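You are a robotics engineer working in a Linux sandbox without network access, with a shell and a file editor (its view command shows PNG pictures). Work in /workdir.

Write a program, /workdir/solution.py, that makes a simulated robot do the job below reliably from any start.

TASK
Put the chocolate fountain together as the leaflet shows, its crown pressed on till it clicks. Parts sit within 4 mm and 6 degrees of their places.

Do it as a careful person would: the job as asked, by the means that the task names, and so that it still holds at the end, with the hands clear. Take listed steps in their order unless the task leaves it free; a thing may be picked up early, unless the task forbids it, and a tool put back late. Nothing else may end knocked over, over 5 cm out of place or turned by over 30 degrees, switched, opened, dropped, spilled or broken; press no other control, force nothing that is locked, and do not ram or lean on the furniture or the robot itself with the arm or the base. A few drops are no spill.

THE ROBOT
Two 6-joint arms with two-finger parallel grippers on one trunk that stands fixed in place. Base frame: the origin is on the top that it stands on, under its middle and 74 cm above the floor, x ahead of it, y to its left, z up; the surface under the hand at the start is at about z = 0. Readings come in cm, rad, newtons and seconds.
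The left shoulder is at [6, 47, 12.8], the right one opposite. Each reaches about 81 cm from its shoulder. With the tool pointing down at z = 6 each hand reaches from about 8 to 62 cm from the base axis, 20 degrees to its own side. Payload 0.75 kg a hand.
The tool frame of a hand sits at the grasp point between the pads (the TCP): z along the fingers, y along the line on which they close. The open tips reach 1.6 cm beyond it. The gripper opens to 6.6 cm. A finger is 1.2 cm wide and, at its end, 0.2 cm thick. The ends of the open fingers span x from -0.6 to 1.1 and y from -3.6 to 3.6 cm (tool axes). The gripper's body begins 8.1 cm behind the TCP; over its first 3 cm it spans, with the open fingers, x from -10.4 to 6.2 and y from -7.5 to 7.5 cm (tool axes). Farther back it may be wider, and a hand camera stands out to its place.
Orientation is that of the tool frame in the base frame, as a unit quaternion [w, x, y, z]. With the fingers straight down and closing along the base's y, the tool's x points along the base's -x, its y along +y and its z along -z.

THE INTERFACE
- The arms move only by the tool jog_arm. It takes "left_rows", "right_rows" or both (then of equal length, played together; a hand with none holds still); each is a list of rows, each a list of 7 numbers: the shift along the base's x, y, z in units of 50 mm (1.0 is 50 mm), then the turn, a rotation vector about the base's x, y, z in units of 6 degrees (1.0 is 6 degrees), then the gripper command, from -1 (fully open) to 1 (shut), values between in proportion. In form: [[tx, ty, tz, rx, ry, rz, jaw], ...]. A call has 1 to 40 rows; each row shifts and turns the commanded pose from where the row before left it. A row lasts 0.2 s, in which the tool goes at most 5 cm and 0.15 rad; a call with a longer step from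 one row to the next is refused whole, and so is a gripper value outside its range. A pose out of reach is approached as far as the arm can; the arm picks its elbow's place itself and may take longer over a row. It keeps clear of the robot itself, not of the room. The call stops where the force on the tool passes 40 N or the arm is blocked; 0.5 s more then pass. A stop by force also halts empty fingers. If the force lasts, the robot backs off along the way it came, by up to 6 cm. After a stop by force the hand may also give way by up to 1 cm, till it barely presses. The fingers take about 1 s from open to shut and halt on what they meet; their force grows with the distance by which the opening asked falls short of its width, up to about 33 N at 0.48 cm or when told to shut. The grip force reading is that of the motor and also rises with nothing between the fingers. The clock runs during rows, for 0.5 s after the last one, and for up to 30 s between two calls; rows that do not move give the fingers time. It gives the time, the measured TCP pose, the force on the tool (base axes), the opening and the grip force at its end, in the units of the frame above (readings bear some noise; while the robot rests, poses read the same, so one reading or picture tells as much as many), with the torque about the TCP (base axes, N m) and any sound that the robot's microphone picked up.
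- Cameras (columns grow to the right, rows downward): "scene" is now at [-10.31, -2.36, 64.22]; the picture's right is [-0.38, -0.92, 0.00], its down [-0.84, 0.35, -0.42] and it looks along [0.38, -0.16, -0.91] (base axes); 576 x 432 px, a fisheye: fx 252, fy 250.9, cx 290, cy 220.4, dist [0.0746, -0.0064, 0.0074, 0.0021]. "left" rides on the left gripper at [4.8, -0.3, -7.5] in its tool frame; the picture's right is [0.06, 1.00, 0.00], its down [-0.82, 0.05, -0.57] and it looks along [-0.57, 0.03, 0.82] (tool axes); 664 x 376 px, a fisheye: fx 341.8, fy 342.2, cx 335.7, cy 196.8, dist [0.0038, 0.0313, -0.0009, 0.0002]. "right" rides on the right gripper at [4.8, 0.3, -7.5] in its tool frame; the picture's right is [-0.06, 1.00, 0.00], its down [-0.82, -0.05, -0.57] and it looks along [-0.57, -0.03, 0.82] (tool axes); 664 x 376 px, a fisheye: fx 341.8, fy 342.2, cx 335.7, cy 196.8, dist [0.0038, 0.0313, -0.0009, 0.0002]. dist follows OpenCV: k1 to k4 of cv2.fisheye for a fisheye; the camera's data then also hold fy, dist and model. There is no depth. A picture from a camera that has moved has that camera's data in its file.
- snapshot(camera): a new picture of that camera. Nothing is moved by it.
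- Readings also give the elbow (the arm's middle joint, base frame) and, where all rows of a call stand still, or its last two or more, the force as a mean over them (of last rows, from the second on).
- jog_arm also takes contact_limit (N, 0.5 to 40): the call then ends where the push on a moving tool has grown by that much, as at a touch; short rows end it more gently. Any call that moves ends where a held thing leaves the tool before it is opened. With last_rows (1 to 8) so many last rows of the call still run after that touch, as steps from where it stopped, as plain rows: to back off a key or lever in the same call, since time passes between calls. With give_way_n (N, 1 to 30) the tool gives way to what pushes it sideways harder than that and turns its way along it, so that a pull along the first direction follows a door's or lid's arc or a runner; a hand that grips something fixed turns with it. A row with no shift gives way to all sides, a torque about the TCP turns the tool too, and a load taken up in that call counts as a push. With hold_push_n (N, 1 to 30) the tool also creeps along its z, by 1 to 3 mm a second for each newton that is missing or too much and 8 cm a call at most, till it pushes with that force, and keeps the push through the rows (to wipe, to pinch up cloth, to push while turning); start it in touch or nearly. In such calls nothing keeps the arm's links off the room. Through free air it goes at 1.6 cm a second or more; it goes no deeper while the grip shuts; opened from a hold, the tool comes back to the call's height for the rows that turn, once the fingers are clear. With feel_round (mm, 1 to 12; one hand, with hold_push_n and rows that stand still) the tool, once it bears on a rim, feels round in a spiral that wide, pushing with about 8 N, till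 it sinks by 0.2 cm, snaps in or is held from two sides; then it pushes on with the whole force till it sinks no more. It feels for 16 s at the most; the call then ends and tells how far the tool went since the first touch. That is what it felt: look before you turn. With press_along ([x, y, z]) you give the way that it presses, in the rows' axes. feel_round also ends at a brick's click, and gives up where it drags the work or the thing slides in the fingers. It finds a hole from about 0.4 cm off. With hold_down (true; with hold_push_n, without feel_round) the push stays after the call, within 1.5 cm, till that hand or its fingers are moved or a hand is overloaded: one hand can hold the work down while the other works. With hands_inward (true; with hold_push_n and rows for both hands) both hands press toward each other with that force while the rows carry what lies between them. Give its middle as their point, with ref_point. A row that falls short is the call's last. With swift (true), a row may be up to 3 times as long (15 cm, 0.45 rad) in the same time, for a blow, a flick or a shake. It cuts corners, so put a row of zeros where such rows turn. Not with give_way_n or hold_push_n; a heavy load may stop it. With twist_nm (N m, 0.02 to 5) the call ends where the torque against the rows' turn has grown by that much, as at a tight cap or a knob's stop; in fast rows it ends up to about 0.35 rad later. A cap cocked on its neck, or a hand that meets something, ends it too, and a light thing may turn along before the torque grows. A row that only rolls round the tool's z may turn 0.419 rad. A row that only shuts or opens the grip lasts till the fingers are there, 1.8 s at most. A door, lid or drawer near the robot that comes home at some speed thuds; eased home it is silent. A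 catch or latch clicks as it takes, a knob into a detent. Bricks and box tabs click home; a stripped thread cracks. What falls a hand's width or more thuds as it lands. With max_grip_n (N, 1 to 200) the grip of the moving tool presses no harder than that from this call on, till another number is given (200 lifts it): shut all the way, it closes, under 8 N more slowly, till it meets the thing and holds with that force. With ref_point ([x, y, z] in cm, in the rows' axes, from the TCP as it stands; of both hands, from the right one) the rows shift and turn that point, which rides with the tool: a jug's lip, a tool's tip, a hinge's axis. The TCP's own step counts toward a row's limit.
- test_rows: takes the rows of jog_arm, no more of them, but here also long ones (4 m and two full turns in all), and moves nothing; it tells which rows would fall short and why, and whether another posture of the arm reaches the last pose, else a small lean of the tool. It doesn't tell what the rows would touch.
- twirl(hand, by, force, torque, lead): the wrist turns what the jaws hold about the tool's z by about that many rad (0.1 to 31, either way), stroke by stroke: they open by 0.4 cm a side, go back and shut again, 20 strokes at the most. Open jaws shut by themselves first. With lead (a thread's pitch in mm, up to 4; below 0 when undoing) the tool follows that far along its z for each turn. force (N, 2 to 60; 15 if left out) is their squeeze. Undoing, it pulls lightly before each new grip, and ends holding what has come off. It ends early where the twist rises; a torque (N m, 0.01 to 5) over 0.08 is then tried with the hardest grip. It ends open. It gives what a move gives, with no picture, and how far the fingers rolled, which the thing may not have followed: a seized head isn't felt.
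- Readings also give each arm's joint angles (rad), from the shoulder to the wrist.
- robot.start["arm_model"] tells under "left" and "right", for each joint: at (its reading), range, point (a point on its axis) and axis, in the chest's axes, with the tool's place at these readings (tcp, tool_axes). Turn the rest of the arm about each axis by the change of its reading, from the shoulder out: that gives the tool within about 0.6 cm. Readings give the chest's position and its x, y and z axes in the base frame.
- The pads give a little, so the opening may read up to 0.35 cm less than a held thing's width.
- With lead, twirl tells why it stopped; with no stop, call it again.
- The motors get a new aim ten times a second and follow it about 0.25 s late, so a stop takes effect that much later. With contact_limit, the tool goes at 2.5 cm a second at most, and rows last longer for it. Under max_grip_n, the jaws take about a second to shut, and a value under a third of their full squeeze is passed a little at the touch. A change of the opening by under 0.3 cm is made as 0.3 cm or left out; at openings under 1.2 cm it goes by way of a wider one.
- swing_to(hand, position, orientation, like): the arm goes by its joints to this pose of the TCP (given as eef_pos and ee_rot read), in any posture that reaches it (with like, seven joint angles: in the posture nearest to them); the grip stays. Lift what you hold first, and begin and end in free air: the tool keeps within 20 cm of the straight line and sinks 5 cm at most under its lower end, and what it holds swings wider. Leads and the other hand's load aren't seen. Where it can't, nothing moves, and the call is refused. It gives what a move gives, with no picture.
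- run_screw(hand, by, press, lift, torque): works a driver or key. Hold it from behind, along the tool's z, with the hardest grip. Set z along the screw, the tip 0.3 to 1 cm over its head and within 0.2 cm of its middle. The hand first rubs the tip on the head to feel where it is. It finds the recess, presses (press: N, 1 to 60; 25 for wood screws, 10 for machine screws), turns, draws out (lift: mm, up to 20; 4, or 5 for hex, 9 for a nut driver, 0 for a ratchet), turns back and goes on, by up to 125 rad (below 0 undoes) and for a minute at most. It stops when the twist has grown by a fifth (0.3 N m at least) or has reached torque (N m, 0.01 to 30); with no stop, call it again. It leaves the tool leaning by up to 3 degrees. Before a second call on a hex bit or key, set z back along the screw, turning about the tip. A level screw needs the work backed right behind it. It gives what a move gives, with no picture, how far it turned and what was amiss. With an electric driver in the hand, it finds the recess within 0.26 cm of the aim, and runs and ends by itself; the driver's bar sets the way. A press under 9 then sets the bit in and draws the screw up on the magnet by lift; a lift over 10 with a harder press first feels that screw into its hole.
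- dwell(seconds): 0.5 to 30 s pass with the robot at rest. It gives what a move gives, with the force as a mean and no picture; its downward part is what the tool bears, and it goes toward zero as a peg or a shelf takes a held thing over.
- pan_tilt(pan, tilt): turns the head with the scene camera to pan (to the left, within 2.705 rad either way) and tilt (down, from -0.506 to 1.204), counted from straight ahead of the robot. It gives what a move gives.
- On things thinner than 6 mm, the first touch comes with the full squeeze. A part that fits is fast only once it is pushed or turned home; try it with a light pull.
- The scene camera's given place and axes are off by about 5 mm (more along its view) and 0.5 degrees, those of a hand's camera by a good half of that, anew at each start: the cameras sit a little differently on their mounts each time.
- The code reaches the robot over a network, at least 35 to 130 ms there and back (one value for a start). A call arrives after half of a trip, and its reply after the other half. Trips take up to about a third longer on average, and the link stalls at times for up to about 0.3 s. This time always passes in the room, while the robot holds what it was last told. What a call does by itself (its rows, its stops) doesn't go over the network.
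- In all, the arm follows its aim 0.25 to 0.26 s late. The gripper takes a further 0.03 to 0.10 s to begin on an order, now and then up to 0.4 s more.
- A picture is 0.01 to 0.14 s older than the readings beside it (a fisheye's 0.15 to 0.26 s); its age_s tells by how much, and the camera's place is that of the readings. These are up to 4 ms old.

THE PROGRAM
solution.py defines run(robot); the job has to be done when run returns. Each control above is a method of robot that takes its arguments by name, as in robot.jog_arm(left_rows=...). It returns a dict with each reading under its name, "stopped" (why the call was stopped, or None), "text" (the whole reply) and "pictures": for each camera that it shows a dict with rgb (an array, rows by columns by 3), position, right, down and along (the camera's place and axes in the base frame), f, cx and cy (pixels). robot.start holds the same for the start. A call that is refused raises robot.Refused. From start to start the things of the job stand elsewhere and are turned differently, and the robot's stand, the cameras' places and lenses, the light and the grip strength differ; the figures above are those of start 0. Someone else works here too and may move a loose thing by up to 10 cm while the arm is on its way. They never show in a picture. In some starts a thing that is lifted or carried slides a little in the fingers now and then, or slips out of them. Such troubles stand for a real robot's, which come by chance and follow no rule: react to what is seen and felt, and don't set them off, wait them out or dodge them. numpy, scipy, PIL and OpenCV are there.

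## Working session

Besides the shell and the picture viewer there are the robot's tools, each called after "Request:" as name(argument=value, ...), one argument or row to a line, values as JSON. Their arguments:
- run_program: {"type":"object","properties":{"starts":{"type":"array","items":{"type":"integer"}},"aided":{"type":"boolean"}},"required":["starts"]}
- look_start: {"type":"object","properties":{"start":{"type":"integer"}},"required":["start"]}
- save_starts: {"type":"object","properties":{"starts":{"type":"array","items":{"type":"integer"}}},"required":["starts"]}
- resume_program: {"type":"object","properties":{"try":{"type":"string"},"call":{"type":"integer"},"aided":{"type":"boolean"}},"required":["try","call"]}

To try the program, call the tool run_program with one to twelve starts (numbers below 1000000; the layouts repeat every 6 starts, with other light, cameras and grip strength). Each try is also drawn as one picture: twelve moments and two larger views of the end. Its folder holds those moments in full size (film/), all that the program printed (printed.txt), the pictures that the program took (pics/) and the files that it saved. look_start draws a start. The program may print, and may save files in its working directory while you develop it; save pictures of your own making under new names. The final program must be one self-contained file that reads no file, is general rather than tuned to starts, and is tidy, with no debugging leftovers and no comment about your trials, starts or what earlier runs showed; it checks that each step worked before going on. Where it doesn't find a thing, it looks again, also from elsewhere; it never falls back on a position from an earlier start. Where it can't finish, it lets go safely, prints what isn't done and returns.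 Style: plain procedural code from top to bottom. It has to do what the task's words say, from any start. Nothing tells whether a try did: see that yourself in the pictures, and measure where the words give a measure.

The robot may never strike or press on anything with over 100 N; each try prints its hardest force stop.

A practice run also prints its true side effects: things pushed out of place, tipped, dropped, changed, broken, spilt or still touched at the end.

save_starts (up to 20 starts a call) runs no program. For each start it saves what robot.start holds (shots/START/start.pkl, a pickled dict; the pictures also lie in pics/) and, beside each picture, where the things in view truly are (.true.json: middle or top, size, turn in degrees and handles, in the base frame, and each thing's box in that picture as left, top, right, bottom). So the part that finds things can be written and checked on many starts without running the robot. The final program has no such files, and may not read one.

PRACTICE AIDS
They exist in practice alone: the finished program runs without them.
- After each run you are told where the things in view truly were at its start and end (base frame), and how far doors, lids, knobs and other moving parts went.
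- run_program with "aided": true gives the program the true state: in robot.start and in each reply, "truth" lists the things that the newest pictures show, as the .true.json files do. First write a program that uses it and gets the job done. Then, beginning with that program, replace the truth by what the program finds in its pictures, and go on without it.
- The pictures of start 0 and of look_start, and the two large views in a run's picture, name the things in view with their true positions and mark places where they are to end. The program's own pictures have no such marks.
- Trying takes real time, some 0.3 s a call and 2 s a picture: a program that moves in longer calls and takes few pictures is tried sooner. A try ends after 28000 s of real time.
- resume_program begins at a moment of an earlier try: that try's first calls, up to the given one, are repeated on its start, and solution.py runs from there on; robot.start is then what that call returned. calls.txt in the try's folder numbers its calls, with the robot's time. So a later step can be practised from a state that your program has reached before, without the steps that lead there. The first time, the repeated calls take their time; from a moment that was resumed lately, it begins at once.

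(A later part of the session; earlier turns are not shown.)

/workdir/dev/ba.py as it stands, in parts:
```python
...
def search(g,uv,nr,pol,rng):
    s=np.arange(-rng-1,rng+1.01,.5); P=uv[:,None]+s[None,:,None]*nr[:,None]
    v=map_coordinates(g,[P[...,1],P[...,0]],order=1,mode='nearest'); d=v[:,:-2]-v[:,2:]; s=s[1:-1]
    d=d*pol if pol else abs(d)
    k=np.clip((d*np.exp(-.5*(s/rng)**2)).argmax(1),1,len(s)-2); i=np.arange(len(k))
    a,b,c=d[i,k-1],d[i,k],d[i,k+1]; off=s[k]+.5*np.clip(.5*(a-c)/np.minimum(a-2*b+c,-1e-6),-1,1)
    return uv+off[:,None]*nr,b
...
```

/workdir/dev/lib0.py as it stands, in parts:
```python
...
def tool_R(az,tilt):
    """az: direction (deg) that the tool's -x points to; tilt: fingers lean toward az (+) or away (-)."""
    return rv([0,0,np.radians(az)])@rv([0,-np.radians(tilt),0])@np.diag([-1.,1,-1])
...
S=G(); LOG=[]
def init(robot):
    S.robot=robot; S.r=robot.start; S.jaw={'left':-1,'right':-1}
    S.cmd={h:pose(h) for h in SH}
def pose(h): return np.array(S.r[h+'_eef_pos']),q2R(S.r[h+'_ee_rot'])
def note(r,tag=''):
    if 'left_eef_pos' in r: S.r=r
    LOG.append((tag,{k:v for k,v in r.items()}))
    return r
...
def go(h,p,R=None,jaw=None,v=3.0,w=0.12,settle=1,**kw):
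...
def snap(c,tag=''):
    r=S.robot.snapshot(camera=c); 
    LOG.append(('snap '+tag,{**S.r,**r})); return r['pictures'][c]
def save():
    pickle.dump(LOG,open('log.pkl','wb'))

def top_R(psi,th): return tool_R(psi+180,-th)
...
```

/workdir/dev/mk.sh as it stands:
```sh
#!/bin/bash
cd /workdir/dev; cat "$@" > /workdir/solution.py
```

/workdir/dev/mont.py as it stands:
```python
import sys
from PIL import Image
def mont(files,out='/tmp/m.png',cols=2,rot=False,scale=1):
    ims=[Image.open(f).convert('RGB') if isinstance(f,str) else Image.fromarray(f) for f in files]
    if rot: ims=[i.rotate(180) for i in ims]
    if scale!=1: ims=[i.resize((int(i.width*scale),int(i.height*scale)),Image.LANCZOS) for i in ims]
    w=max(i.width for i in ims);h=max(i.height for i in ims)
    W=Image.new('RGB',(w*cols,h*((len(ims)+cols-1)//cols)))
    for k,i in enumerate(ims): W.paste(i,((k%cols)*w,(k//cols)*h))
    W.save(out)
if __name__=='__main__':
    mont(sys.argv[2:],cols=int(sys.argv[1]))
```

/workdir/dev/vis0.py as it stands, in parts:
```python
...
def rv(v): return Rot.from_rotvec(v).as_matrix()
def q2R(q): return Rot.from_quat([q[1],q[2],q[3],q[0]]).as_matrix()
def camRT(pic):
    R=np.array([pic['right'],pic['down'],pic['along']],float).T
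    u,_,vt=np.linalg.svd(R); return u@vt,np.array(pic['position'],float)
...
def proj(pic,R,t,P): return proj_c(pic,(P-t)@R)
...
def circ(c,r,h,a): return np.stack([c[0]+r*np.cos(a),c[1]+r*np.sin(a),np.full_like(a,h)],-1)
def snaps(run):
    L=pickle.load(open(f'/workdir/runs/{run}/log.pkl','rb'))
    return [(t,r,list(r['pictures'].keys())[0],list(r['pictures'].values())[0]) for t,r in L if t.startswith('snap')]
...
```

```bash
cd /workdir/dev; cat > kin.py <<'EOF'
def rx(a): c,s=np.cos(a),np.sin(a); return np.array([[1,0,0],[0,c,-s],[0,s,c]])
def ry(a): c,s=np.cos(a),np.sin(a); return np.array([[c,0,s],[0,1,0],[-s,0,c]])
def rz(a): c,s=np.cos(a),np.sin(a); return np.array([[c,-s,0],[s,c,0],[0,0,1]])
SHO={'left':np.array([6,47,12.8]),'right':np.array([6,-47,12.8])}
def canon(h,q7):
    s=-1 if h=='left' else 1
    return np.array([s*q7[0],q7[1],q7[3],s*q7[4],q7[5],s*q7[6]])
def fk(h,q):
    R1=rz(q[0]); R2=R1@ry(q[1]); e=SHO[h]+R2@[6,0,30]; R3=R2@ry(q[2]); w=e+R3@[0,0,30]
    R4=R3@rz(q[3]); R5=R4@ry(q[4]); R6=R5@rz(q[5]); p=w+R6@[0,0,20]
    ax=[R1[:,2],R2[:,1],R3[:,1],R4[:,2],R5[:,1],R6[:,2]]; pts=[SHO[h],SHO[h],e,w,w,w]
    return p,R6,np.array(ax),np.array(pts)
def ik(h,p,R):
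    w=np.array(p)-R[:,2]*20-SHO[h]; q1=np.arctan2(w[1],w[0]); d=np.linalg.norm(w); L1=np.hypot(6,30)
    if d>L1+30-.01: return None
    q2=np.arctan2(np.hypot(w[0],w[1]),w[2])-np.arccos((L1**2+d*d-900)/(2*L1*d))-np.arctan2(6,30)
    q3=np.pi-np.arccos((L1**2+900-d*d)/(60*L1))+np.arctan2(6,30)
    M=(rz(q1)@ry(q2+q3)).T@R
    return np.array([q1,q2,q3,np.arctan2(M[1,2],M[0,2]),np.arccos(np.clip(M[2,2],-1,1)),np.arctan2(M[2,1],-M[2,0])])
EOF
python3 -c "
from vis0 import *
exec(open('kin.py').read())
for t,r,c,p in snaps('005_start0')[::2]:
    q=canon(c,r[c+'_joint angles']); P,R,_,_=fk(c,q); Rr=q2R(r[c+'_ee_rot']); Rc,tc=camRT(p)
    print(c,P-r[c+'_eef_pos'],np.degrees(Rot.from_matrix(R@Rr.T).as_rotvec()),ik(c,r[c+'_eef_pos'],Rr)-q,Rr.T@(tc-r[c+'_eef_pos']),np.degrees(Rot.from_matrix(Rr.T@Rc).as_rotvec()))
"
cat > e4.py <<'EOF'
def run(robot):
    init(robot)
    rng=np.random.default_rng(int(abs(robot.start['left_eef_pos'][0])*100))
    try:
        for h,s in (('right',-1),('left',1)):
            go(h,S.cmd[h][0]*[1,1,0]+[0,0,33])
        go('left',[25,42,30],tool_R(0,0))
        for h,s in (('right',-1),('left',1)):
            go(h,[22,s*20,29],top_R(180+s*25,25))
            n=0
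            while n<22:
                p=np.array([rng.uniform(6,26),s*rng.uniform(-3,30),rng.uniform(24,33) if s>0 else rng.uniform(17,33)])
                psi=180+s*rng.uniform(-30,85); th=rng.uniform(10,60); R=top_R(psi,th); q=ik(h,p,R)
                if q is None: continue
                w=p-20*R[:,2]; d=p+R@[-10.5,0,-11]
                if w[0]<15 or d[0]>37 or q[2]<.7 or abs(q[5])>2.8 or q[4]>2.1 or q[4]<.5 or (s>0 and d[2]<23) or np.linalg.norm((w-SHO[h])[:2])<20: continue
                r=go(h,p,R,settle=3)
                if r['stopped']: return
                snap(h,'cal'); n+=1
            if h=='right':
                go(h,[17,2,30],top_R(115,45)); go(h,[17,2,27])
                for d in [[0,0,-.1]]*8+[[.1,0,0]]*8+[[-.1,0,0]]*14+[[0,.1,0]]*8+[[0,-.1,0]]*12:
                    r=note(robot.jog_arm(right_rows=[[d[0]/5,d[1]/5,d[2]/5,0,0,0,-1]]),'small'); S.cmd[h]=(S.cmd[h][0]+d,S.cmd[h][1])
                    print('small',d,pose(h)[0],pose(h)[0]-S.cmd[h][0],r['right_contact_force'])
                for i in range(4):
                    r=note(robot.dwell(seconds=2)); print('dwell',pose(h)[0])
            go(h,[22,s*35,30],top_R(180+s*25,15))
        note(robot.pan_tilt(pan=0,tilt=1.2)); snap('scene')
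    finally: save()
EOF
./mk.sh lib0.py kin.py e4.py
```

```text
left [ 0.05  -0.023  0.025] [ 0.094 -0.035 -0.122] [ 0.001 -0.003  0.004 -0.001 -0.001 -0.   ] [ 4.786 -0.212 -7.48 ] [-27.941 -26.536  83.657]
right [ 0.026  0.065 -0.071] [-0.035  0.123  0.029] [ 0.001 -0.003  0.002 -0.002 -0.001  0.001] [ 4.748  0.363 -7.584] [-26.748 -28.548  90.289]
right [ 0.058 -0.006 -0.055] [-0.144 -0.015 -0.005] [ 0.001 -0.002  0.001  0.001 -0.001  0.001] [ 4.684  0.269 -7.567] [-26.868 -28.478  90.347]
left [-0.017 -0.028 -0.026] [ 0.052  0.125 -0.095] [ 0.    -0.003  0.001  0.001 -0.001 -0.002] [ 4.805 -0.313 -7.506] [-28.087 -26.339  83.771]
left [ 0.032 -0.014 -0.073] [ 0.074  0.025 -0.03 ] [-0.001 -0.002  0.001 -0.    -0.001 -0.001] [ 4.875 -0.328 -7.508] [-28.135 -26.383  83.677]
left [ 0.013 -0.063 -0.001] [-0.087 -0.034 -0.025] [ 0.001 -0.001  0.001  0.001  0.001 -0.001] [ 4.892 -0.336 -7.461] [-28.091 -26.344  83.627]
left [ 0.032 -0.075  0.018] [-0.082  0.035 -0.002] [-0.001 -0.002  0.002  0.001  0.001 -0.001] [ 4.8   -0.353 -7.453] [-27.973 -26.463  83.698]
right [-0.053 -0.018 -0.056] [-0.162  0.149 -0.029] [-0.001 -0.002 -0.001  0.    -0.001 -0.002] [ 4.793  0.355 -7.547] [-26.799 -28.621  90.329]
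right [-0.029  0.059 -0.005] [ 0.062 -0.024  0.181] [-0.002 -0.001  0.002  0.    -0.     0.001] [ 4.799  0.354 -7.55 ] [-26.869 -28.552  90.23 ]
```

Request:
run_program(
  starts=[0,3],
  aided=true,
)

```text
start 0: the program ran to its end; ended at 188 s after 153 calls; force stops 0; side effects: none; picture: runs/006_start0/film.png
truly, at the start (base frame, cm): fountain base middle [18.3, 1.1, 4.7], turned -94.0 degrees; fountain basin middle [4.6, 24.9, 1.7], turned -102.0 degrees; fountain column middle [35.3, 12.1, 8.3], turned -75.0 degrees; auger middle [32.6, 29.9, 9.8], turned -91.0 degrees; large tier middle [24.4, -31.0, 2.3], turned -91.0 degrees; medium tier middle [10.0, -16.1, 2.1], turned -85.0 degrees; small tier middle [7.8, -32.5, 1.9], turned -119.0 degrees; fountain crown middle [23.1, -18.0, 1.4], turned -88.0 degrees; leaflet middle [45.3, -17.4, 13.3], turned -96.0 degrees; auger holder middle [32.6, 29.9, 1.4], turned -92.0 degrees
truly, at the end (base frame, cm): fountain base middle [18.3, 1.1, 4.7], turned -94.0 degrees; fountain basin middle [4.6, 24.9, 1.7], turned -102.0 degrees; fountain column middle [35.3, 12.1, 8.3], turned -75.0 degrees; auger middle [32.6, 29.9, 9.8], turned -91.0 degrees; large tier middle [24.4, -31.0, 2.3], turned -91.0 degrees; medium tier middle [10.0, -16.1, 2.1], turned -85.0 degrees; small tier middle [7.8, -32.5, 1.9], turned -119.0 degrees; fountain crown middle [23.1, -18.0, 1.4], turned -88.0 degrees; auger holder middle [32.6, 29.9, 1.4], turned -92.0 degrees; leaflet middle [45.3, -17.4, 13.3], turned -96.0 degrees
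9 -0.62 24.25] p-cmd=[ 0.143  0.338 -0.357] rot-cmd=[ 1.805 -0.366  0.769] F=[-2.9, 6.9, -2.7] open=6.61 gf=0.1 q=[1.152, 0.471, 0.0, 0.892, 0.344, 1.723, 1.829] stop=None
go t=157.3 left p=[12.16  6.47 30.87] p-cmd=[-0.123 -0.431 -0.864] rot-cmd=[ 1.857 -0.443  0.342] F=[2.5, -5.5, 2.6] open=6.61 gf=0.1 q=[1.138, 0.216, 0.0, 1.145, 0.641, 1.852, 1.592] stop=None
go t=159.6 left p=[22.38 11.48 24.92] p-cmd=[-0.133 -0.159 -0.39 ] rot-cmd=[ 1.838  0.066 -0.301] F=[3.5, -4.7, 2.0] open=6.61 gf=0.0 q=[0.862, 0.073, 0.0, 1.513, 0.565, 1.583, 1.567] stop=None
go t=162.8 left p=[ 7.62 20.4  26.71] p-cmd=[ 0.194 -0.323 -0.041] rot-cmd=[ 1.072 -0.739  0.859] F=[2.1, -3.9, 2.4] open=6.61 gf=0.1 q=[1.143, -0.047, 0.0, 1.674, 0.564, 2.026, 0.932] stop=None
go t=165.1 left p=[11.24 10.5  28.82] p-cmd=[-0.193  0.089 -0.171] rot-cmd=[ 1.478 -0.719 -0.307] F=[-3.2, 4.0, -1.8] open=6.61 gf=0.1 q=[1.052, 0.15, 0.0, 1.398, 0.796, 1.894, 1.326] stop=None
go t=167.9 left p=[23.89 24.99 24.68] p-cmd=[-0.108 -0.287  0.039] rot-cmd=[ 1.031 -0.012  0.278] F=[3.2, -3.9, 2.2] open=6.61 gf=0.0 q=[0.77, -0.178, 0.0, 1.721, 0.171, 1.717, 1.051] stop=None
go t=170.0 left p=[21.17 17.38 29.29] p-cmd=[ 0.218 -0.063  0.071] rot-cmd=[ 1.009 -0.543  0.037] F=[-1.6, 3.5, -3.4] open=6.61 gf=0.0 q=[0.963, -0.009, 0.0, 1.386, 0.236, 1.868, 1.237] stop=None
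go t=172.6 left p=[16.43 20.1  31.5 ] p-cmd=[ 0.292 -0.091 -0.262] rot-cmd=[ 1.096 -0.046  0.734] F=[0.5, -1.8, -1.7] open=6.61 gf=0.0 q=[1.094, -0.049, 0.0, 1.365, 0.176, 2.066, 0.689] stop=None
go t=175.7 left p=[13.98 23.97 29.02] p-cmd=[ 0.004 -0.194  0.012] rot-cmd=[ 0.916 -0.264 -0.634] F=[3.6, -2.9, 1.3] open=6.61 gf=0.0 q=[0.681, -0.138, 0.0, 1.827, 0.822, 2.066, 1.058] stop=None
go t=178.5 left p=[20.77  5.39 25.23] p-cmd=[-0.19   0.195 -0.315] rot-cmd=[ 0.993 -0.579  0.306] F=[-4.1, 4.3, -1.9] open=6.61 gf=0.1 q=[0.904, 0.522, 0.0, 1.019, 0.897, 2.016, 1.29] stop=None
go t=181.2 left p=[11.55 21.44 24.88] p-cmd=[ 0.287  0.    -0.045] rot-cmd=[ 1.109 -0.343 -0.169] F=[1.9, -2.7, 1.3] open=6.61 gf=0.0 q=[1.203, -0.323, 0.0, 1.85, 0.204, 1.627, 1.585] stop=None
go t=183.8 left p=[10.73  6.17 26.83] p-cmd=[ 0.441  0.022 -0.357] rot-cmd=[ 1.239 -0.826  0.579] F=[-1.0, 4.6, -1.3] open=6.61 gf=0.1 q=[1.316, 0.25, 0.0, 1.14, 0.304, 1.845, 1.382] stop=None
go t=186.9 left p=[21.87 34.76 30.42] p-cmd=[-0.13 -0.24  0.42] rot-cmd=[ 0.885 -0.088  0.057] F=[1.2, -2.6, 1.3] open=6.61 gf=0.0 q=[0.468, -0.4, 0.0, 1.735, 0.208, 1.969, 0.97] stop=None

start 3: the program ran to its end; ended at 191 s after 153 calls; force stops 0; side effects: none; picture: runs/006_start3/film.png
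truly, at the start (base frame, cm): fountain base middle [16.2, 1.2, 4.7], turned -104.0 degrees; fountain basin middle [3.6, 23.4, 1.7], turned -95.0 degrees; fountain column middle [19.7, 20.5, 8.3], turned -56.0 degrees; auger middle [30.4, 17.7, 9.8], turned -80.0 degrees; large tier middle [18.8, -28.3, 2.3], turned -93.0 degrees; medium tier middle [1.7, -16.5, 2.1], turned -99.0 degrees; small tier middle [1.9, -30.2, 1.9], turned -82.0 degrees; fountain crown middle [12.4, -14.5, 1.4], turned -90.0 degrees; leaflet middle [47.6, -19.3, 13.3], turned -105.0 degrees; auger holder middle [30.4, 17.7, 1.4], turned -80.0 degrees
truly, at the end (base frame, cm): fountain base middle [16.2, 1.2, 4.7], turned -104.0 degrees; fountain basin middle [3.6, 23.4, 1.7], turned -95.0 degrees; fountain column middle [19.7, 20.5, 8.3], turned -56.0 degrees; auger middle [30.4, 17.7, 9.8], turned -80.0 degrees; large tier middle [18.8, -28.3, 2.3], turned -93.0 degrees; medium tier middle [1.7, -16.5, 2.1], turned -99.0 degrees; small tier middle [1.9, -30.2, 1.9], turned -82.0 degrees; fountain crown middle [12.4, -14.5, 1.4], turned -90.0 degrees; auger holder middle [30.4, 17.7, 1.4], turned -80.0 degrees; leaflet middle [47.6, -19.3, 13.3], turned -105.0 degrees
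t p=[22.98 11.44 28.19] p-cmd=[ 0.156  0.171 -0.194] rot-cmd=[ 2.133  0.117 -0.31 ] F=[-1.8, 4.6, -2.6] open=6.6 gf=0.0 q=[0.977, 0.028, 0.0, 1.391, 0.295, 1.59, 2.061] stop=None
go t=156.5 left p=[23.59 19.23 26.98] p-cmd=[ 0.027 -0.507 -0.036] rot-cmd=[ 1.447 -0.03   0.087] F=[3.7, -4.4, 2.2] open=6.6 gf=0.0 q=[0.857, -0.073, 0.0, 1.538, 0.25, 1.728, 1.461] stop=None
go t=159.4 left p=[18.41  5.14 25.26] p-cmd=[ 0.42  -0.035 -0.368] rot-cmd=[ 2.304 -0.168 -0.061] F=[2.4, -2.7, 2.2] open=6.6 gf=0.1 q=[1.009, -0.079, 0.0, 1.796, 0.773, 1.009, 1.937] stop=None
go t=163.7 left p=[12.84 29.05 28.48] p-cmd=[ 0.152 -0.335  0.364] rot-cmd=[-0.003 -0.533  0.695] F=[2.5, -3.1, 2.2] open=6.6 gf=0.1 q=[0.967, -0.304, 0.0, 1.773, 0.264, 2.075, 0.616] stop=None
go t=167.9 left p=[15.79  3.58 27.42] p-cmd=[ 0.038  0.119 -0.284] rot-cmd=[ 2.263  0.021 -0.326] F=[-2.1, 4.7, -2.5] open=6.6 gf=0.0 q=[1.134, -0.07, 0.0, 1.676, 0.585, 1.037, 2.21] stop=None
go t=172.0 left p=[16.31 23.85 28.09] p-cmd=[ 0.213 -0.527  0.348] rot-cmd=[ 0.207 -0.556  0.584] F=[2.0, -3.3, 2.3] open=6.6 gf=0.1 q=[1.049, -0.253, 0.0, 1.679, 0.136, 1.852, 0.822] stop=None
go t=174.5 left p=[22.15 26.12 24.74] p-cmd=[-0.13  -0.342  0.394] rot-cmd=[ 1.045 -0.871 -0.525] F=[0.3, -0.7, 2.6] open=6.6 gf=0.0 q=[0.763, -0.257, 0.0, 1.799, 0.201, 1.7, 1.168] stop=None
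go t=176.9 left p=[ 8.12 24.2  27.95] p-cmd=[ 0.097 -0.153  0.316] rot-cmd=[ 1.303 -0.862 -0.182] F=[2.5, -0.9, 1.8] open=6.6 gf=0.0 q=[0.787, -0.518, 0.0, 2.105, 0.827, 1.693, 1.449] stop=None
go t=179.2 left p=[20.32 29.21 30.68] p-cmd=[-0.359 -0.322  0.116] rot-cmd=[ 1.757  0.307 -0.169] F=[-2.9, -0.5, -2.6] open=6.6 gf=0.2 q=[0.147, -0.447, 0.0, 2.035, 0.939, 1.847, 1.379] stop=None
go t=182.3 left p=[20.49  5.36 29.67] p-cmd=[-0.113 -0.053 -0.123] rot-cmd=[ 1.431 -0.491  0.145] F=[-3.5, 4.4, -3.7] open=6.6 gf=0.1 q=[0.946, 0.206, 0.0, 1.225, 0.688, 1.649, 1.714] stop=None
go t=184.7 left p=[10.59  5.88 29.89] p-cmd=[ 0.097 -0.135  0.035] rot-cmd=[ 1.352 -0.523  0.676] F=[-1.8, 5.2, -4.1] open=6.6 gf=0.0 q=[1.333, 0.227, 0.0, 1.059, 0.278, 1.861, 1.674] stop=None
go t=187.2 left p=[24.04 11.39 26.58] p-cmd=[ 0.004 -0.289  0.244] rot-cmd=[ 1.348 -0.638  0.459] F=[0.6, -1.9, 2.9] open=6.6 gf=0.1 q=[0.74, 0.138, 0.0, 1.477, 0.794, 1.674, 1.428] stop=None
go t=189.6 left p=[22.28 34.67 30.13] p-cmd=[ 0.28 -0.33  0.13] rot-cmd=[ 0.482 -0.162  0.473] F=[1.3, -2.5, 1.8] open=6.6 gf=0.1 q=[0.456, -0.393, 0.0, 1.738, 0.211, 1.953, 0.963] stop=None
```

```bash
cd /workdir/runs; ls; grep -h -E '^small|^dwell|!!' 006_start0/printed.txt | cut -c1-150
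```

```text
002_start1
003_start0
004_start0
005_start0
006_start0
006_start3
small [0, 0, -0.1] [17.24  2.27 25.81] [ 0.24  0.27 -1.09] [3.1, 5.4, 2.3]
small [0, 0, -0.1] [17.23  2.25 25.79] [ 0.23  0.25 -1.01] [2.9, 5.8, 2.4]
small [0, 0, -0.1] [17.21  2.18 25.59] [ 0.21  0.18 -1.11] [3.4, 5.4, 1.7]
small [0, 0, -0.1] [17.21  2.19 25.55] [ 0.21  0.19 -1.05] [2.0, 4.3, 1.2]
small [0, 0, -0.1] [17.16  2.16 25.34] [ 0.16  0.16 -1.16] [3.0, 5.2, 0.9]
small [0, 0, -0.1] [17.13  2.16 25.29] [ 0.13  0.16 -1.11] [2.5, 5.5, 1.6]
small [0, 0, -0.1] [17.11  2.14 25.24] [ 0.11  0.14 -1.06] [2.8, 5.0, 1.1]
small [0, 0, -0.1] [17.11  2.15 25.19] [ 0.11  0.15 -1.01] [2.3, 3.7, 1.3]
small [0.1, 0, 0] [17.11  2.14 25.2 ] [ 0.01  0.14 -1.  ] [1.9, 2.8, 1.4]
small [0.1, 0, 0] [17.1   2.14 25.21] [-0.1   0.14 -0.99] [1.1, 3.3, 0.7]
small [0.1, 0, 0] [17.08  2.15 25.23] [-0.22  0.15 -0.97] [2.3, 4.1, 2.2]
small [0.1, 0, 0] [17.07  2.14 25.23] [-0.33  0.14 -0.97] [0.6, 4.0, 2.0]
small [0.1, 0, 0] [17.07  2.14 25.23] [-0.43  0.14 -0.97] [0.7, 3.1, 0.7]
small [0.1, 0, 0] [17.16  2.1  25.24] [-0.44  0.1  -0.96] [1.0, 3.5, 1.1]
small [0.1, 0, 0] [17.39  2.01 25.25] [-0.31  0.01 -0.95] [0.1, 2.3, 0.5]
small [0.1, 0, 0] [17.39  2.   25.25] [-0.41  0.   -0.95] [-0.2, 1.4, -0.5]
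small [-0.1, 0, 0] [17.4   2.   25.25] [-0.3   0.   -0.95] [0.2, 2.1, 0.0]
small [-0.1, 0, 0] [17.4   2.   25.26] [-0.2   0.   -0.94] [-0.6, 1.1, -0.7]
small [-0.1, 0, 0] [17.4   1.99 25.26] [-0.1  -0.01 -0.94] [1.9, 3.7, 1.2]
small [-0.1, 0, 0] [17.4   1.99 25.27] [-0.   -0.01 -0.93] [1.0, 0.3, -1.4]
small [-0.1, 0, 0] [17.42  2.02 25.28] [ 0.12  0.02 -0.92] [2.2, 3.2, 1.0]
small [-0.1, 0, 0] [17.38  2.04 25.28] [ 0.18  0.04 -0.92] [2.8, 3.2, 1.0]
small [-0.1, 0, 0] [17.21  2.07 25.25] [ 0.11  0.07 -0.95] [1.4, 2.5, -0.4]
small [-0.1, 0, 0] [17.16  2.08 25.25] [ 0.16  0.08 -0.95] [2.3, 4.1, 0.4]
small [-0.1, 0, 0] [17.12  2.11 25.15] [ 0.22  0.11 -1.05] [3.0, 4.6, 1.4]
small [-0.1, 0, 0] [17.07  2.09 25.11] [ 0.27  0.09 -1.09] [3.6, 5.3, 0.7]
small [-0.1, 0, 0] [17.03  2.08 25.08] [ 0.33  0.08 -1.12] [2.9, 5.3, 1.4]
small [-0.1, 0, 0] [16.85  2.13 25.08] [ 0.25  0.13 -1.12] [2.4, 5.1, 0.7]
small [-0.1, 0, 0] [16.78  2.11 25.08] [ 0.28  0.11 -1.12] [2.5, 4.0, 0.9]
small [-0.1, 0, 0] [16.72  2.1  25.16] [ 0.32  0.1  -1.04] [3.5, 4.7, 0.1]
small [0, 0.1, 0] [16.7   2.09 25.17] [ 0.3  -0.01 -1.03] [2.5, 5.0, 1.4]
small [0, 0.1, 0] [16.64  2.08 25.14] [ 0.24 -0.12 -1.06] [1.7, 1.5, -0.6]
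small [0, 0.1, 0] [16.58  2.13 25.15] [ 0.18 -0.17 -1.05] [1.4, -0.2, -1.7]
small [0, 0.1, 0] [16.53  2.19 25.26] [ 0.13 -0.21 -0.94] [0.0, -3.3, -2.5]
small [0, 0.1, 0] [16.53  2.24 25.43] [ 0.13 -0.26 -0.77] [-1.3, -4.1, -1.4]
small [0, 0.1, 0] [16.51  2.26 25.47] [ 0.11 -0.34 -0.73] [-2.1, -4.6, -2.7]
small [0, 0.1, 0] [16.5   2.3  25.55] [ 0.1  -0.4  -0.65] [-0.9, -4.1, -1.3]
small [0, 0.1, 0] [16.4   2.42 25.54] [ 0.   -0.38 -0.66] [-1.6, -4.4, -1.3]
small [0, -0.1, 0] [16.39  2.43 25.55] [-0.01 -0.27 -0.65] [-1.2, -4.3, -1.6]
small [0, -0.1, 0] [16.41  2.49 25.59] [ 0.01 -0.11 -0.61] [1.4, 0.5, 1.4]
small [0, -0.1, 0] [16.41  2.49 25.58] [ 0.01 -0.01 -0.62] [0.9, 0.9, 0.7]
small [0, -0.1, 0] [16.4   2.49 25.57] [ 0.    0.09 -0.63] [1.0, 1.0, 1.7]
small [0, -0.1, 0] [16.36  2.37 25.22] [-0.04  0.07 -0.98] [1.7, 4.1, 1.7]
small [0, -0.1, 0] [16.35  2.36 25.22] [-0.05  0.16 -0.98] [1.9, 3.3, 1.1]
small [0, -0.1, 0] [16.32  2.34 25.17] [-0.08  0.24 -1.03] [2.7, 4.8, 3.1]
small [0, -0.1, 0] [16.27  2.29 25.13] [-0.13  0.29 -1.07] [1.3, 6.2, 1.2]
small [0, -0.1, 0] [16.22  2.2  25.07] [-0.18  0.3  -1.13] [2.8, 5.4, 1.1]
small [0, -0.1, 0] [16.21  2.12 25.11] [-0.19  0.32 -1.09] [2.1, 4.8, 2.1]
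small [0, -0.1, 0] [16.13  1.95 25.02] [-0.27  0.25 -1.18] [2.5, 5.3, 0.5]
small [0, -0.1, 0] [16.21  1.89 25.03] [-0.19  0.29 -1.17] [1.6, 6.0, 1.2]
dwell [16.22  1.86 25.04]
dwell [16.24  1.83 25.03]
dwell [16.25  1.81 25.05]
dwell [16.25  1.79 25.06]
```

```bash
cd /workdir/dev; cat > geo.py <<'EOF'
from vis0 import *
from mont import mont
exec(open('kin.py').read())
# edges: [r,z,polarity,fixed z]; slabs: z0,z1,rin,rout
M={'fountain base':dict(e=[[6.6,7.4,1,0],[1.1,9.4,-1,1],[1.1,7.4,-1,0],[7.8,0,-1,1],[7.3,0.8,1,0]],s=[(0,.8,0,7.7),(.8,4,0,6.9),(4,7.4,0,6.5),(7.4,9.4,0,1.1)]),
'fountain basin':dict(e=[[9.62,3.4,1,1],[1.24,0.4,-1,0],[2.54,2.3,-1,0],[2.8,2.3,1,0],[2.45,.4,1,0]],s=[(0,.3,1.25,6.5),(.3,2.3,2.55,2.7),(.3,2,6.5,8),(2,3.3,8,9)]),
'fountain column':dict(e=[[1.6,16.6,1,1],[1.31,16.6,-1,1],[1.85,13,1,0],[2.1,9.3,1,0],[2.35,5.7,1,0]],s=[(0,5.5,1.3,2.3),(5.5,9,1.3,2.05),(9,12.8,1.3,1.8),(12.8,16.6,1.31,1.6)]),
'large tier':dict(e=[[2.12,4.6,-1,1],[2.49,4.6,1,1],[6.9,0,1,1],[2.12,3,-1,0]],s=[(0,1.5,2.12,6.2),(1.5,3.2,2.12,4),(3.2,4.6,2.12,2.49)]),
'medium tier':dict(e=[[1.9,4.2,-1,1],[2.27,4.2,1,1],[5.5,0,1,1],[1.9,2.6,-1,0]],s=[(0,1.3,1.9,5),(1.3,2.8,1.9,3.3),(2.8,4.2,1.9,2.27)]),
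'small tier':dict(e=[[1.68,3.8,-1,1],[2.05,3.8,1,1],[4.2,0,1,1],[1.68,2.2,-1,0]],s=[(0,1.1,1.68,3.8),(1.1,2.4,1.68,2.7),(2.4,3.8,1.68,2.05)]),
'fountain crown':dict(e=[[2.61,2.7,1,1],[2.29,2.7,-1,1],[1.28,1.4,-1,0]],s=[(0,1.4,1.28,2),(1.5,2.7,2.29,2.6)]),
'auger':dict(e=[],s=[(0,2.8,0,4.5),(2.8,16,0,1.3),(16,19,0,.6)])}
def fmask(rgb):
    g=cv2.GaussianBlur(rgb,(0,0),1.5).astype(float)
    m=((g.max(2)<75)&(g[...,0]-g[...,2]<12)).astype('uint8')
    m=cv2.morphologyEx(m,cv2.MORPH_OPEN,np.ones((5,5)))
    n,l=cv2.connectedComponents(m); keep=set(l[-30:,:120].ravel())|set(l[-30:,-120:].ravel()); keep.discard(0)
    return cv2.dilate(np.isin(l,list(keep)).astype('uint8'),np.ones((9,9)))>0
def hidden(P,t,T):
    hid=np.zeros(len(P),bool); d=t-P
    for k in M:
        p=P-[*T[k],0]
        for z0,z1,ri,ro in M[k]['s']:
            s0=np.clip((z0+.05-p[:,2])/d[:,2],0,1); s1=np.clip((z1-.05-p[:,2])/d[:,2],0,1)
            sm=np.clip(-(p[:,:2]*d[:,:2]).sum(1)/(d[:,:2]**2).sum(1),s0,s1)
            rho=lambda s:np.linalg.norm(p[:,:2]+s[:,None]*d[:,:2],axis=1)
            hid|=(s1>s0)&(np.maximum(rho(s0),rho(s1))>ri+.04)&(rho(sm)<ro-.04)
    return hid
def samples(pic,R,t,T,k,cir,fm,step=3):
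    c=T[k]; r,h=cir[:2]; d=np.linalg.norm(t-[*c,h]); n=int(np.clip(2*np.pi*r/d*pic['f']/step,16,100))
    a=np.arange(n)*2*np.pi/n; P=circ(c,r,h,a)
    uv=proj(pic,R,t,P); tg=proj(pic,R,t,circ(c,r,h,a+.01))-uv
    nr=np.stack([tg[:,1],-tg[:,0]],1); nr/=np.linalg.norm(nr,axis=1)[:,None]
    o=proj(pic,R,t,circ(c,r*1.01,h,a))-uv; nr*=np.sign((o*nr).sum(1))[:,None]
    H,W=fm.shape; ok=(uv[:,0]>4)&(uv[:,0]<W-5)&(uv[:,1]>4)&(uv[:,1]<H-5)
    ok[ok]&=~fm[uv[ok,1].astype(int),uv[ok,0].astype(int)]
    if ok.any(): ok&=~hidden(P,t,T)
    return a[ok],uv[ok],nr[ok]
from ba import search
def coarse(pic,R,t,T,fm,span):
    g=cv2.GaussianBlur(pic['rgb'].astype('f4').mean(2),(0,0),2.)
    gx=cv2.Sobel(g,5,1,0)/8*~fm; gy=cv2.Sobel(g,5,0,1)/8*~fm
    P=[];N=[];no=np.zeros_like(fm)
    for k in M:
        for cir in M[k]['e'][:2 if 'column' in k or 'basin' in k or 'base' in k else 1]:
            a,uv,nr=samples(pic,R,t,T,k,cir,no,5); P.append(circ(T[k],cir[0],cir[1],a)); N.append(-nr*cir[2])
    P=np.concatenate(P);N=np.concatenate(N); best=(-1e9,)
    A=np.radians(np.linspace(-span,span,21))
    for rz_ in A[::4]*.6:
      for rx_ in A:
        for ry_ in A:
            R2=R@cv2.Rodrigues(np.array([rx_,ry_,rz_]))[0]; uv=np.round(proj(pic,R2,t,P)).astype(int)
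            u=np.clip(uv[:,0],0,g.shape[1]-1);v=np.clip(uv[:,1],0,g.shape[0]-1)
            s=np.tanh((gx[v,u]*N[:,0]+gy[v,u]*N[:,1])/6).sum()
            if s>best[0]: best=(s,R2)
    return best[1]
def collect(v,rng,only=None):
    obs=[]
    for k in M:
        for i,cir in enumerate(M[k]['e']):
            if only and not only(k,i): continue
            a,uv,nr=samples(v['pic'],v['R'],v['t'],v['T'],k,cir,v['fm'])
            if len(a)<6: continue
            e,s=search(v['g'],uv,nr,cir[2],rng); ok=s>6
            if ok.sum()>5: obs.append((k,i,a[ok],e[ok],nr[ok],len(a)))
    return obs
def res(v,o,x):
    k,i,a,e,nr,_=o; c=M[k]['e'][i]
    return ((proj(v['pic'],v['R']@cv2.Rodrigues(x[:3])[0],v['t']+x[3:6],circ(v['T'][k]+x[8:10],c[0]+x[6],c[1]+x[7],a))-e)*nr).sum(1)
def jac(v,o,n=10):
    r=res(v,o,np.zeros(10)); return r,np.stack([(res(v,o,1e-5*e)-r)/1e-5 for e in np.eye(10)[:n]],1)
def main(k,i): return i<(2 if 'tier' not in k else 1)
def fitpose(v,rngs,sr=3,st=1,only=main):
    R0,t0=v['R'].copy(),v['t'].copy(); pw=np.r_[[1/np.radians(sr)]*3,[1/st]*3]
    for rng in rngs:
        obs=collect(v,rng,only)
        if not obs: v['q']=0; v['n']=0; v['H']=np.diag(pw**2); return
        r,J=map(np.concatenate,zip(*[jac(v,o,6) for o in obs])); dx=np.zeros(6); p0=np.r_[Rot.from_matrix(R0.T@v['R']).as_rotvec(),v['t']-t0]
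        for _ in range(8):
            w=1/(1+((r+J@dx)/(rng/4))**2); H=J.T@(J*w[:,None])+np.diag(pw**2); dx=-np.linalg.solve(H,J.T@(w*r)+pw**2*p0)
        v['R']=v['R']@rv(dx[:3]); v['t']=v['t']+dx[3:]
    v['n']=sum(o[5] for o in obs); v['q']=(abs(r+J@dx)<.7).sum()/v['n']; v['H']=H
def load(run,st):
    T={o['name']:np.array(o['centre'][:2]) for o in json.load(open(f'/workdir/shots/{st}/pics/000_scene.true.json'))['things']}
    out=[]
    for tag,r,cam,pic in snaps(run):
        R,t=camRT(pic); v=dict(tag=tag,r=r,cam=cam,pic=pic,R0=R,t0=t,R=R,t=t,T=T,st=st,fm=fmask(pic['rgb']),g=cv2.GaussianBlur(pic['rgb'].astype('f4').mean(2),(0,0),.7))
        if cam!='scene': v['qj']=canon(cam,r[cam+'_joint angles']); out.append(v)
    return out
def model(v,x):
    """x: dq(6), mount rot(3), mount trans(3), sag(5)"""
    p,R,ax,pts=fk(v['cam'],v['qj']); e,w=pts[2],pts[3]
    masses=[(.8,(pts[0]+e)/2,1),(.7,(e+w)/2,2),(.4,w,3),(.55,p-11*R[:,2],5),(.1,p+R@[-8,0,-12],5)]
    tq=np.array([sum(m*np.cross(c-pts[j],[0,0,-9.81])@ax[j]/100 for m,c,l in masses if l>=j) for j in range(1,6)]); v['tq']=tq
    dq=x[:6].copy(); dq[1:]+=x[12:17]*tq
    p1,R1,_,_=fk(v['cam'],v['qj']+dq); D=R1@R.T
    Rc=D@v['R0']; tc=p1+D@(v['t0']-p)
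    return Rc@rv(x[6:9]),tc+R1@x[9:12]
def fitmodel(V,sag=.01,verbose=False):
    pw=1/np.r_[[.07]*6,[.006]*3,[.25]*3,[sag]*5]
    def f(x):
        out=[]
        for v in V:
            R,t=model(v,x); d=np.r_[Rot.from_matrix(v['R'].T@R).as_rotvec(),t-v['t']]
            C=np.linalg.inv(v['H'])+np.diag(np.r_[[.008]*3,[.15]*3]**2); out.append(np.linalg.cholesky(np.linalg.inv(C)).T@d)
        return np.r_[np.concatenate(out),pw*x]
    s=least_squares(f,np.zeros(17),loss='soft_l1',x_scale=1/pw); return s.x
if __name__=='__main__':
    G={}
    for run,st in (('006_start0',0),('006_start3',3)):
        for v in load(run,st): G.setdefault((st,v['cam']),[]).append(v)
    for key,V in G.items():
        for v in V:
            v['R']=coarse(v['pic'],v['R'],v['t'],v['T'],v['fm'],8); fitpose(v,[9,7,5,4,3,2,2])
        for it in range(2):
            x=fitmodel([v for v in V if v['q']>.6 and v['n']>60])
            for v in V:
                R,v['t']=model(v,x); v['R']=coarse(v['pic'],R,v['t'],v['T'],v['fm'],2); fitpose(v,[5,4,3,2,2],1.5,.5)
        print(key,np.degrees(x[:9]).round(1),x[9:12],np.degrees(x[12:]),[round(v['q'],1) for v in V])
    pickle.dump(G,open('G.pkl','wb'))
EOF
time python3 geo.py | sed 's/np.float64//g'
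```

```text
(0, 'right') [-2.3 -1.7  0.2  4.8  1.2  0.1 -0.  -0.4 -0.2] [-0.049 -0.005  0.012] [ 0.107  0.01  -0.    -0.103 -0.   ] [(0.8), (0.8), (0.8), (0.9), (0.8), (0.7), (0.8), (0.8), (0.9), (0.9), (0.8), (0.8), (0.8), (0.9), (1.0), (0.8), (0.8), (0.8), (0.9), (0.9), (0.7), (0.8)]
(0, 'left') [ 2.7 -1.  -0.3 -5.9  2.   1.2 -0.   0.1  0.1] [-0.396 -0.092  0.051] [ 0.071  0.016  0.08  -0.003 -0.001] [(0.8), (0.7), (1.0), (0.8), (0.8), (0.9), (0.9), (0.8), (0.7), (0.8), (0.7), (0.8), (0.7), (0.9), (0.8), (0.8), (0.7), (0.8), (0.9), (0.7), (0.8), (0.8)]
(3, 'right') [-0.4 -1.6 -1.   2.6 -1.1 -0.2 -0.2 -0.   0. ] [-0.069 -0.182  0.43 ] [0.129 0.252 0.294 0.226 0.001] [(0.8), (0.6), (0.7), (0.6), (0.8), (0.8), (0.7), (0.7), (0.6), (0.7), (0.8), (0.6), (0.6), (0.7), (0.7), (0.8), (0.8), (0.7), (0.8), (0.7), (0.8), (0.8)]
(3, 'left') [ 0.4 -0.7  0.8 -1.5 -0.5  0.9  0.2 -0.   0. ] [ 0.011 -0.215 -0.037] [ 0.03  -0.196  0.375  0.022 -0.   ] [(0.8), (0.7), (0.8), (0.8), (0.9), (0.9), (0.9), (0.8), (0.9), (0.9), (0.9), (0.9), (0.7), (0.9), (0.8), (0.7), (0.8), (0.8), (0.8), (0.8), (0.8), (0.6)]
real	0m57.895s
user	0m57.601s
sys	0m0.477s
```

```bash
cd /workdir/dev; cat > geo2.py <<'EOF'
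from geo import *
import geo
G=pickle.load(open('G.pkl','rb')); V=[v for W in G.values() for v in W]
TT={}
for v in V: v['T']=TT.setdefault(v['st'],v['T'])
T0={s:{k:c.copy() for k,c in T.items()} for s,T in TT.items()}
keys=[(k,i) for k in M for i in range(len(M[k]['e']))]; tk=[(s,k) for s in TT for k in M]
# scan (r,z) for the uncertain circles
def scan(k,i,rs,zs):
    best=[]; cir=M[k]['e'][i]
    for r in rs:
        for z in zs:
            tot=0;n=0
            for v in V[::2]:
                a,uv,nr=samples(v['pic'],v['R'],v['t'],v['T'],k,[r,z],v['fm'],6) if 0 else v['_s']
                if len(a)==0: continue
                uv=proj(v['pic'],v['R'],v['t'],circ(v['T'][k],r,z,a)); f=lambda P:map_coordinates(v['g'],[P[:,1],P[:,0]],order=1,mode='nearest')
                tot+=np.tanh(cir[2]*(f(uv-.7*nr)-f(uv+.7*nr))/25).sum(); n+=len(a)
            best.append((tot/n,r,z))
    return sorted(best)[::-1][:3]
for k,i in keys:
    if main(k,i) and 'base' not in k and 'basin' not in k: continue
    cir=M[k]['e'][i]
    for v in V: v['_s']=samples(v['pic'],v['R'],v['t'],v['T'],k,cir,v['fm'],5)
    b=scan(k,i,cir[0]+np.arange(-.3,.31,.05),[cir[1]] if cir[3] else cir[1]+np.arange(-1,1.01,.1))
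    print(k,i,cir,np.round(b,2).tolist()); cir[0],cir[1]=b[0][1:]
for it,rng in enumerate([2,2,1.5,1.5]):
    n=2*len(keys)+2*len(tk); H=np.zeros((n,n)); b=np.zeros(n); st={}
    for v in V:
        rows=[]
        for o in collect(v,rng):
            r,J=jac(v,o); A=np.zeros((len(r),6+n)); A[:,:6]=J[:,:6]; c=6+2*keys.index(o[:2]); A[:,c]=J[:,6]; A[:,c+1]=J[:,7]*(1-M[o[0]]['e'][o[1]][3])
            c=6+2*len(keys)+2*tk.index((v['st'],o[0])); A[:,c:c+2]=J[:,8:]; rows.append((r,A)); st.setdefault(o[:2],[]).append((r,o[5]))
        r,A=map(np.concatenate,zip(*rows)); w=1/(1+(r/.4)**2); Hv=A.T@(A*w[:,None]); bv=A.T@(w*r); Hv[:6,:6]+=np.diag([400]*3+[1]*3)
        K=np.linalg.solve(Hv[:6,:6],np.c_[Hv[:6,6:],bv[:6]]); H+=Hv[6:,6:]-Hv[6:,:6]@K[:,:-1]; b+=bv[6:]-Hv[6:,:6]@K[:,-1]; v['K']=K; v['H']=Hv[:6,:6]
    pw=np.r_[np.ones(2*len(keys)),np.full(2*len(tk),100.)]**2; p0=np.r_[np.zeros(2*len(keys)),np.concatenate([TT[s][k]-T0[s][k] for s,k in tk])]
    dx=-np.linalg.solve(H+np.diag(pw),b+pw*p0)
    for j,(k,i) in enumerate(keys): M[k]['e'][i][0]+=dx[2*j]; M[k]['e'][i][1]+=dx[2*j+1]
    for j,(s,k) in enumerate(tk): TT[s][k]+=dx[2*len(keys)+2*j:][:2]
    for v in V:
        d=-(v['K'][:,-1]+v['K'][:,:-1]@dx); v['R']=v['R']@rv(d[:3]); v['t']=v['t']+d[3:]; fitpose(v,[1.5,1.5],3,1,None)
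for k,i in keys:
    r=np.concatenate([a for a,_ in st[k,i]]); print(k,i,np.round(M[k]['e'][i],2),'n',len(r),'inl',round((abs(r)<.6).sum()/sum(n for _,n in st[k,i]),2),'mad',round(np.median(abs(r)),2))
print([np.round(TT[s][k]-T0[s][k],2).tolist() for s,k in tk])
for key,W in G.items():
  for sag in (.0001,.01):
    x=fitmodel(W,sag); D=[]
    for v in W:
        R,t=model(v,x); C=np.linalg.inv(v['H'])*.1; D.append(np.r_[np.degrees(Rot.from_matrix(v['R']@R.T).as_rotvec()),v['t']-t,np.degrees(np.sqrt(np.trace(C[:3,:3])))])
    D=np.array(D); print(key,np.degrees(x[:9]).round(1),x[9:12].round(2),np.degrees(x[12:]).round(2),'\n   rms',np.sqrt((D**2).mean(0)).round(2),'mad',np.median(abs(D),0).round(2))
pickle.dump((G,M),open('G2.pkl','wb'))
EOF
time python3 geo2.py
```

```text
fountain base 0 [6.6, 7.4, 1, 0] [[0.91, 6.6, 7.3], [0.9, 6.6, 7.2], [0.9, 6.55, 7.4]]
fountain base 1 [1.1, 9.4, -1, 1] [[0.65, 1.25, 9.4], [0.63, 1.3, 9.4], [0.61, 1.2, 9.4]]
fountain base 2 [1.1, 7.4, -1, 0] [[0.87, 1.2, 7.4], [0.87, 1.2, 7.3], [0.87, 1.15, 7.2]]
fountain base 3 [7.8, 0, -1, 1] [[0.16, 8.05, 0.0], [0.16, 8.1, 0.0], [0.15, 8.0, 0.0]]
fountain base 4 [7.3, 0.8, 1, 0] [[0.21, 7.6, 1.2], [0.21, 7.6, 1.1], [0.21, 7.6, 1.3]]
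fountain basin 0 [9.62, 3.4, 1, 1] [[0.88, 9.62, 3.4], [0.87, 9.67, 3.4], [0.86, 9.57, 3.4]]
fountain basin 1 [1.24, 0.4, -1, 0] [[0.87, 1.19, 0.5], [0.86, 1.24, 0.5], [0.86, 1.19, 0.4]]
fountain basin 2 [2.54, 2.3, -1, 0] [[0.74, 2.54, 2.5], [0.74, 2.49, 2.4], [0.72, 2.54, 2.4]]
fountain basin 3 [2.8, 2.3, 1, 0] [[0.24, 2.85, 2.5], [0.23, 2.9, 2.6], [0.22, 2.9, 2.5]]
fountain basin 4 [2.45, 0.4, 1, 0] [[0.69, 2.25, 0.7], [0.69, 2.3, 0.6], [0.69, 2.25, 0.6]]
fountain column 2 [1.85, 13, 1, 0] [[0.38, 1.85, 13.3], [0.38, 1.9, 13.4], [0.36, 1.85, 13.4]]
fountain column 3 [2.1, 9.3, 1, 0] [[0.38, 2.15, 10.0], [0.37, 2.1, 9.9], [0.36, 2.15, 9.9]]
fountain column 4 [2.35, 5.7, 1, 0] [[0.43, 2.4, 6.2], [0.42, 2.4, 6.1], [0.42, 2.35, 6.1]]
large tier 1 [2.49, 4.6, 1, 1] [[0.37, 2.49, 4.6], [0.36, 2.54, 4.6], [0.3, 2.44, 4.6]]
large tier 2 [6.9, 0, 1, 1] [[0.26, 6.6, 0.0], [0.24, 6.65, 0.0], [0.21, 6.7, 0.0]]
large tier 3 [2.12, 3, -1, 0] [[0.63, 2.32, 4.0], [0.62, 2.37, 4.0], [0.59, 2.27, 4.0]]
medium tier 1 [2.27, 4.2, 1, 1] [[0.53, 2.27, 4.2], [0.49, 2.32, 4.2], [0.49, 2.22, 4.2]]
medium tier 2 [5.5, 0, 1, 1] [[0.32, 5.2, 0.0], [0.29, 5.25, 0.0], [0.26, 5.3, 0.0]]
medium tier 3 [1.9, 2.6, -1, 0] [[0.8, 2.05, 3.6], [0.78, 2.0, 3.6], [0.77, 2.1, 3.6]]
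small tier 1 [2.05, 3.8, 1, 1] [[0.63, 2.0, 3.8], [0.61, 2.05, 3.8], [0.54, 1.95, 3.8]]
small tier 2 [4.2, 0, 1, 1] [[0.33, 3.9, 0.0], [0.3, 3.95, 0.0], [0.26, 4.0, 0.0]]
small tier 3 [1.68, 2.2, -1, 0] [[0.64, 1.78, 3.2], [0.62, 1.83, 3.2], [0.6, 1.73, 3.2]]
fountain crown 2 [1.28, 1.4, -1, 0] [[0.89, 1.23, 1.5], [0.89, 1.28, 1.5], [0.88, 1.23, 1.6]]
fountain base 0 [6.61 7.02 1.   0.  ] n 4182 inl 1.0 mad 0.11
fountain base 1 [ 1.19  9.4  -1.    1.  ] n 1061 inl 0.68 mad 0.2Traceback (most recent call last):
  File "/workdir/dev/geo2.py", line 43, in <module>
    r=np.concatenate([a for a,_ in st[k,i]]); print(k,i,np.round(M[k]['e'][i],2),'n',len(r),'inl',round((abs(r)<.6).sum()/sum(n for _,n in st[k,i]),2),'mad',round(np.median(abs(r)),2))
                                   ~~^^^^^
KeyError: ('fountain base', 2)

real	0m30.610s
user	0m39.841s
sys	0m0.096s
```

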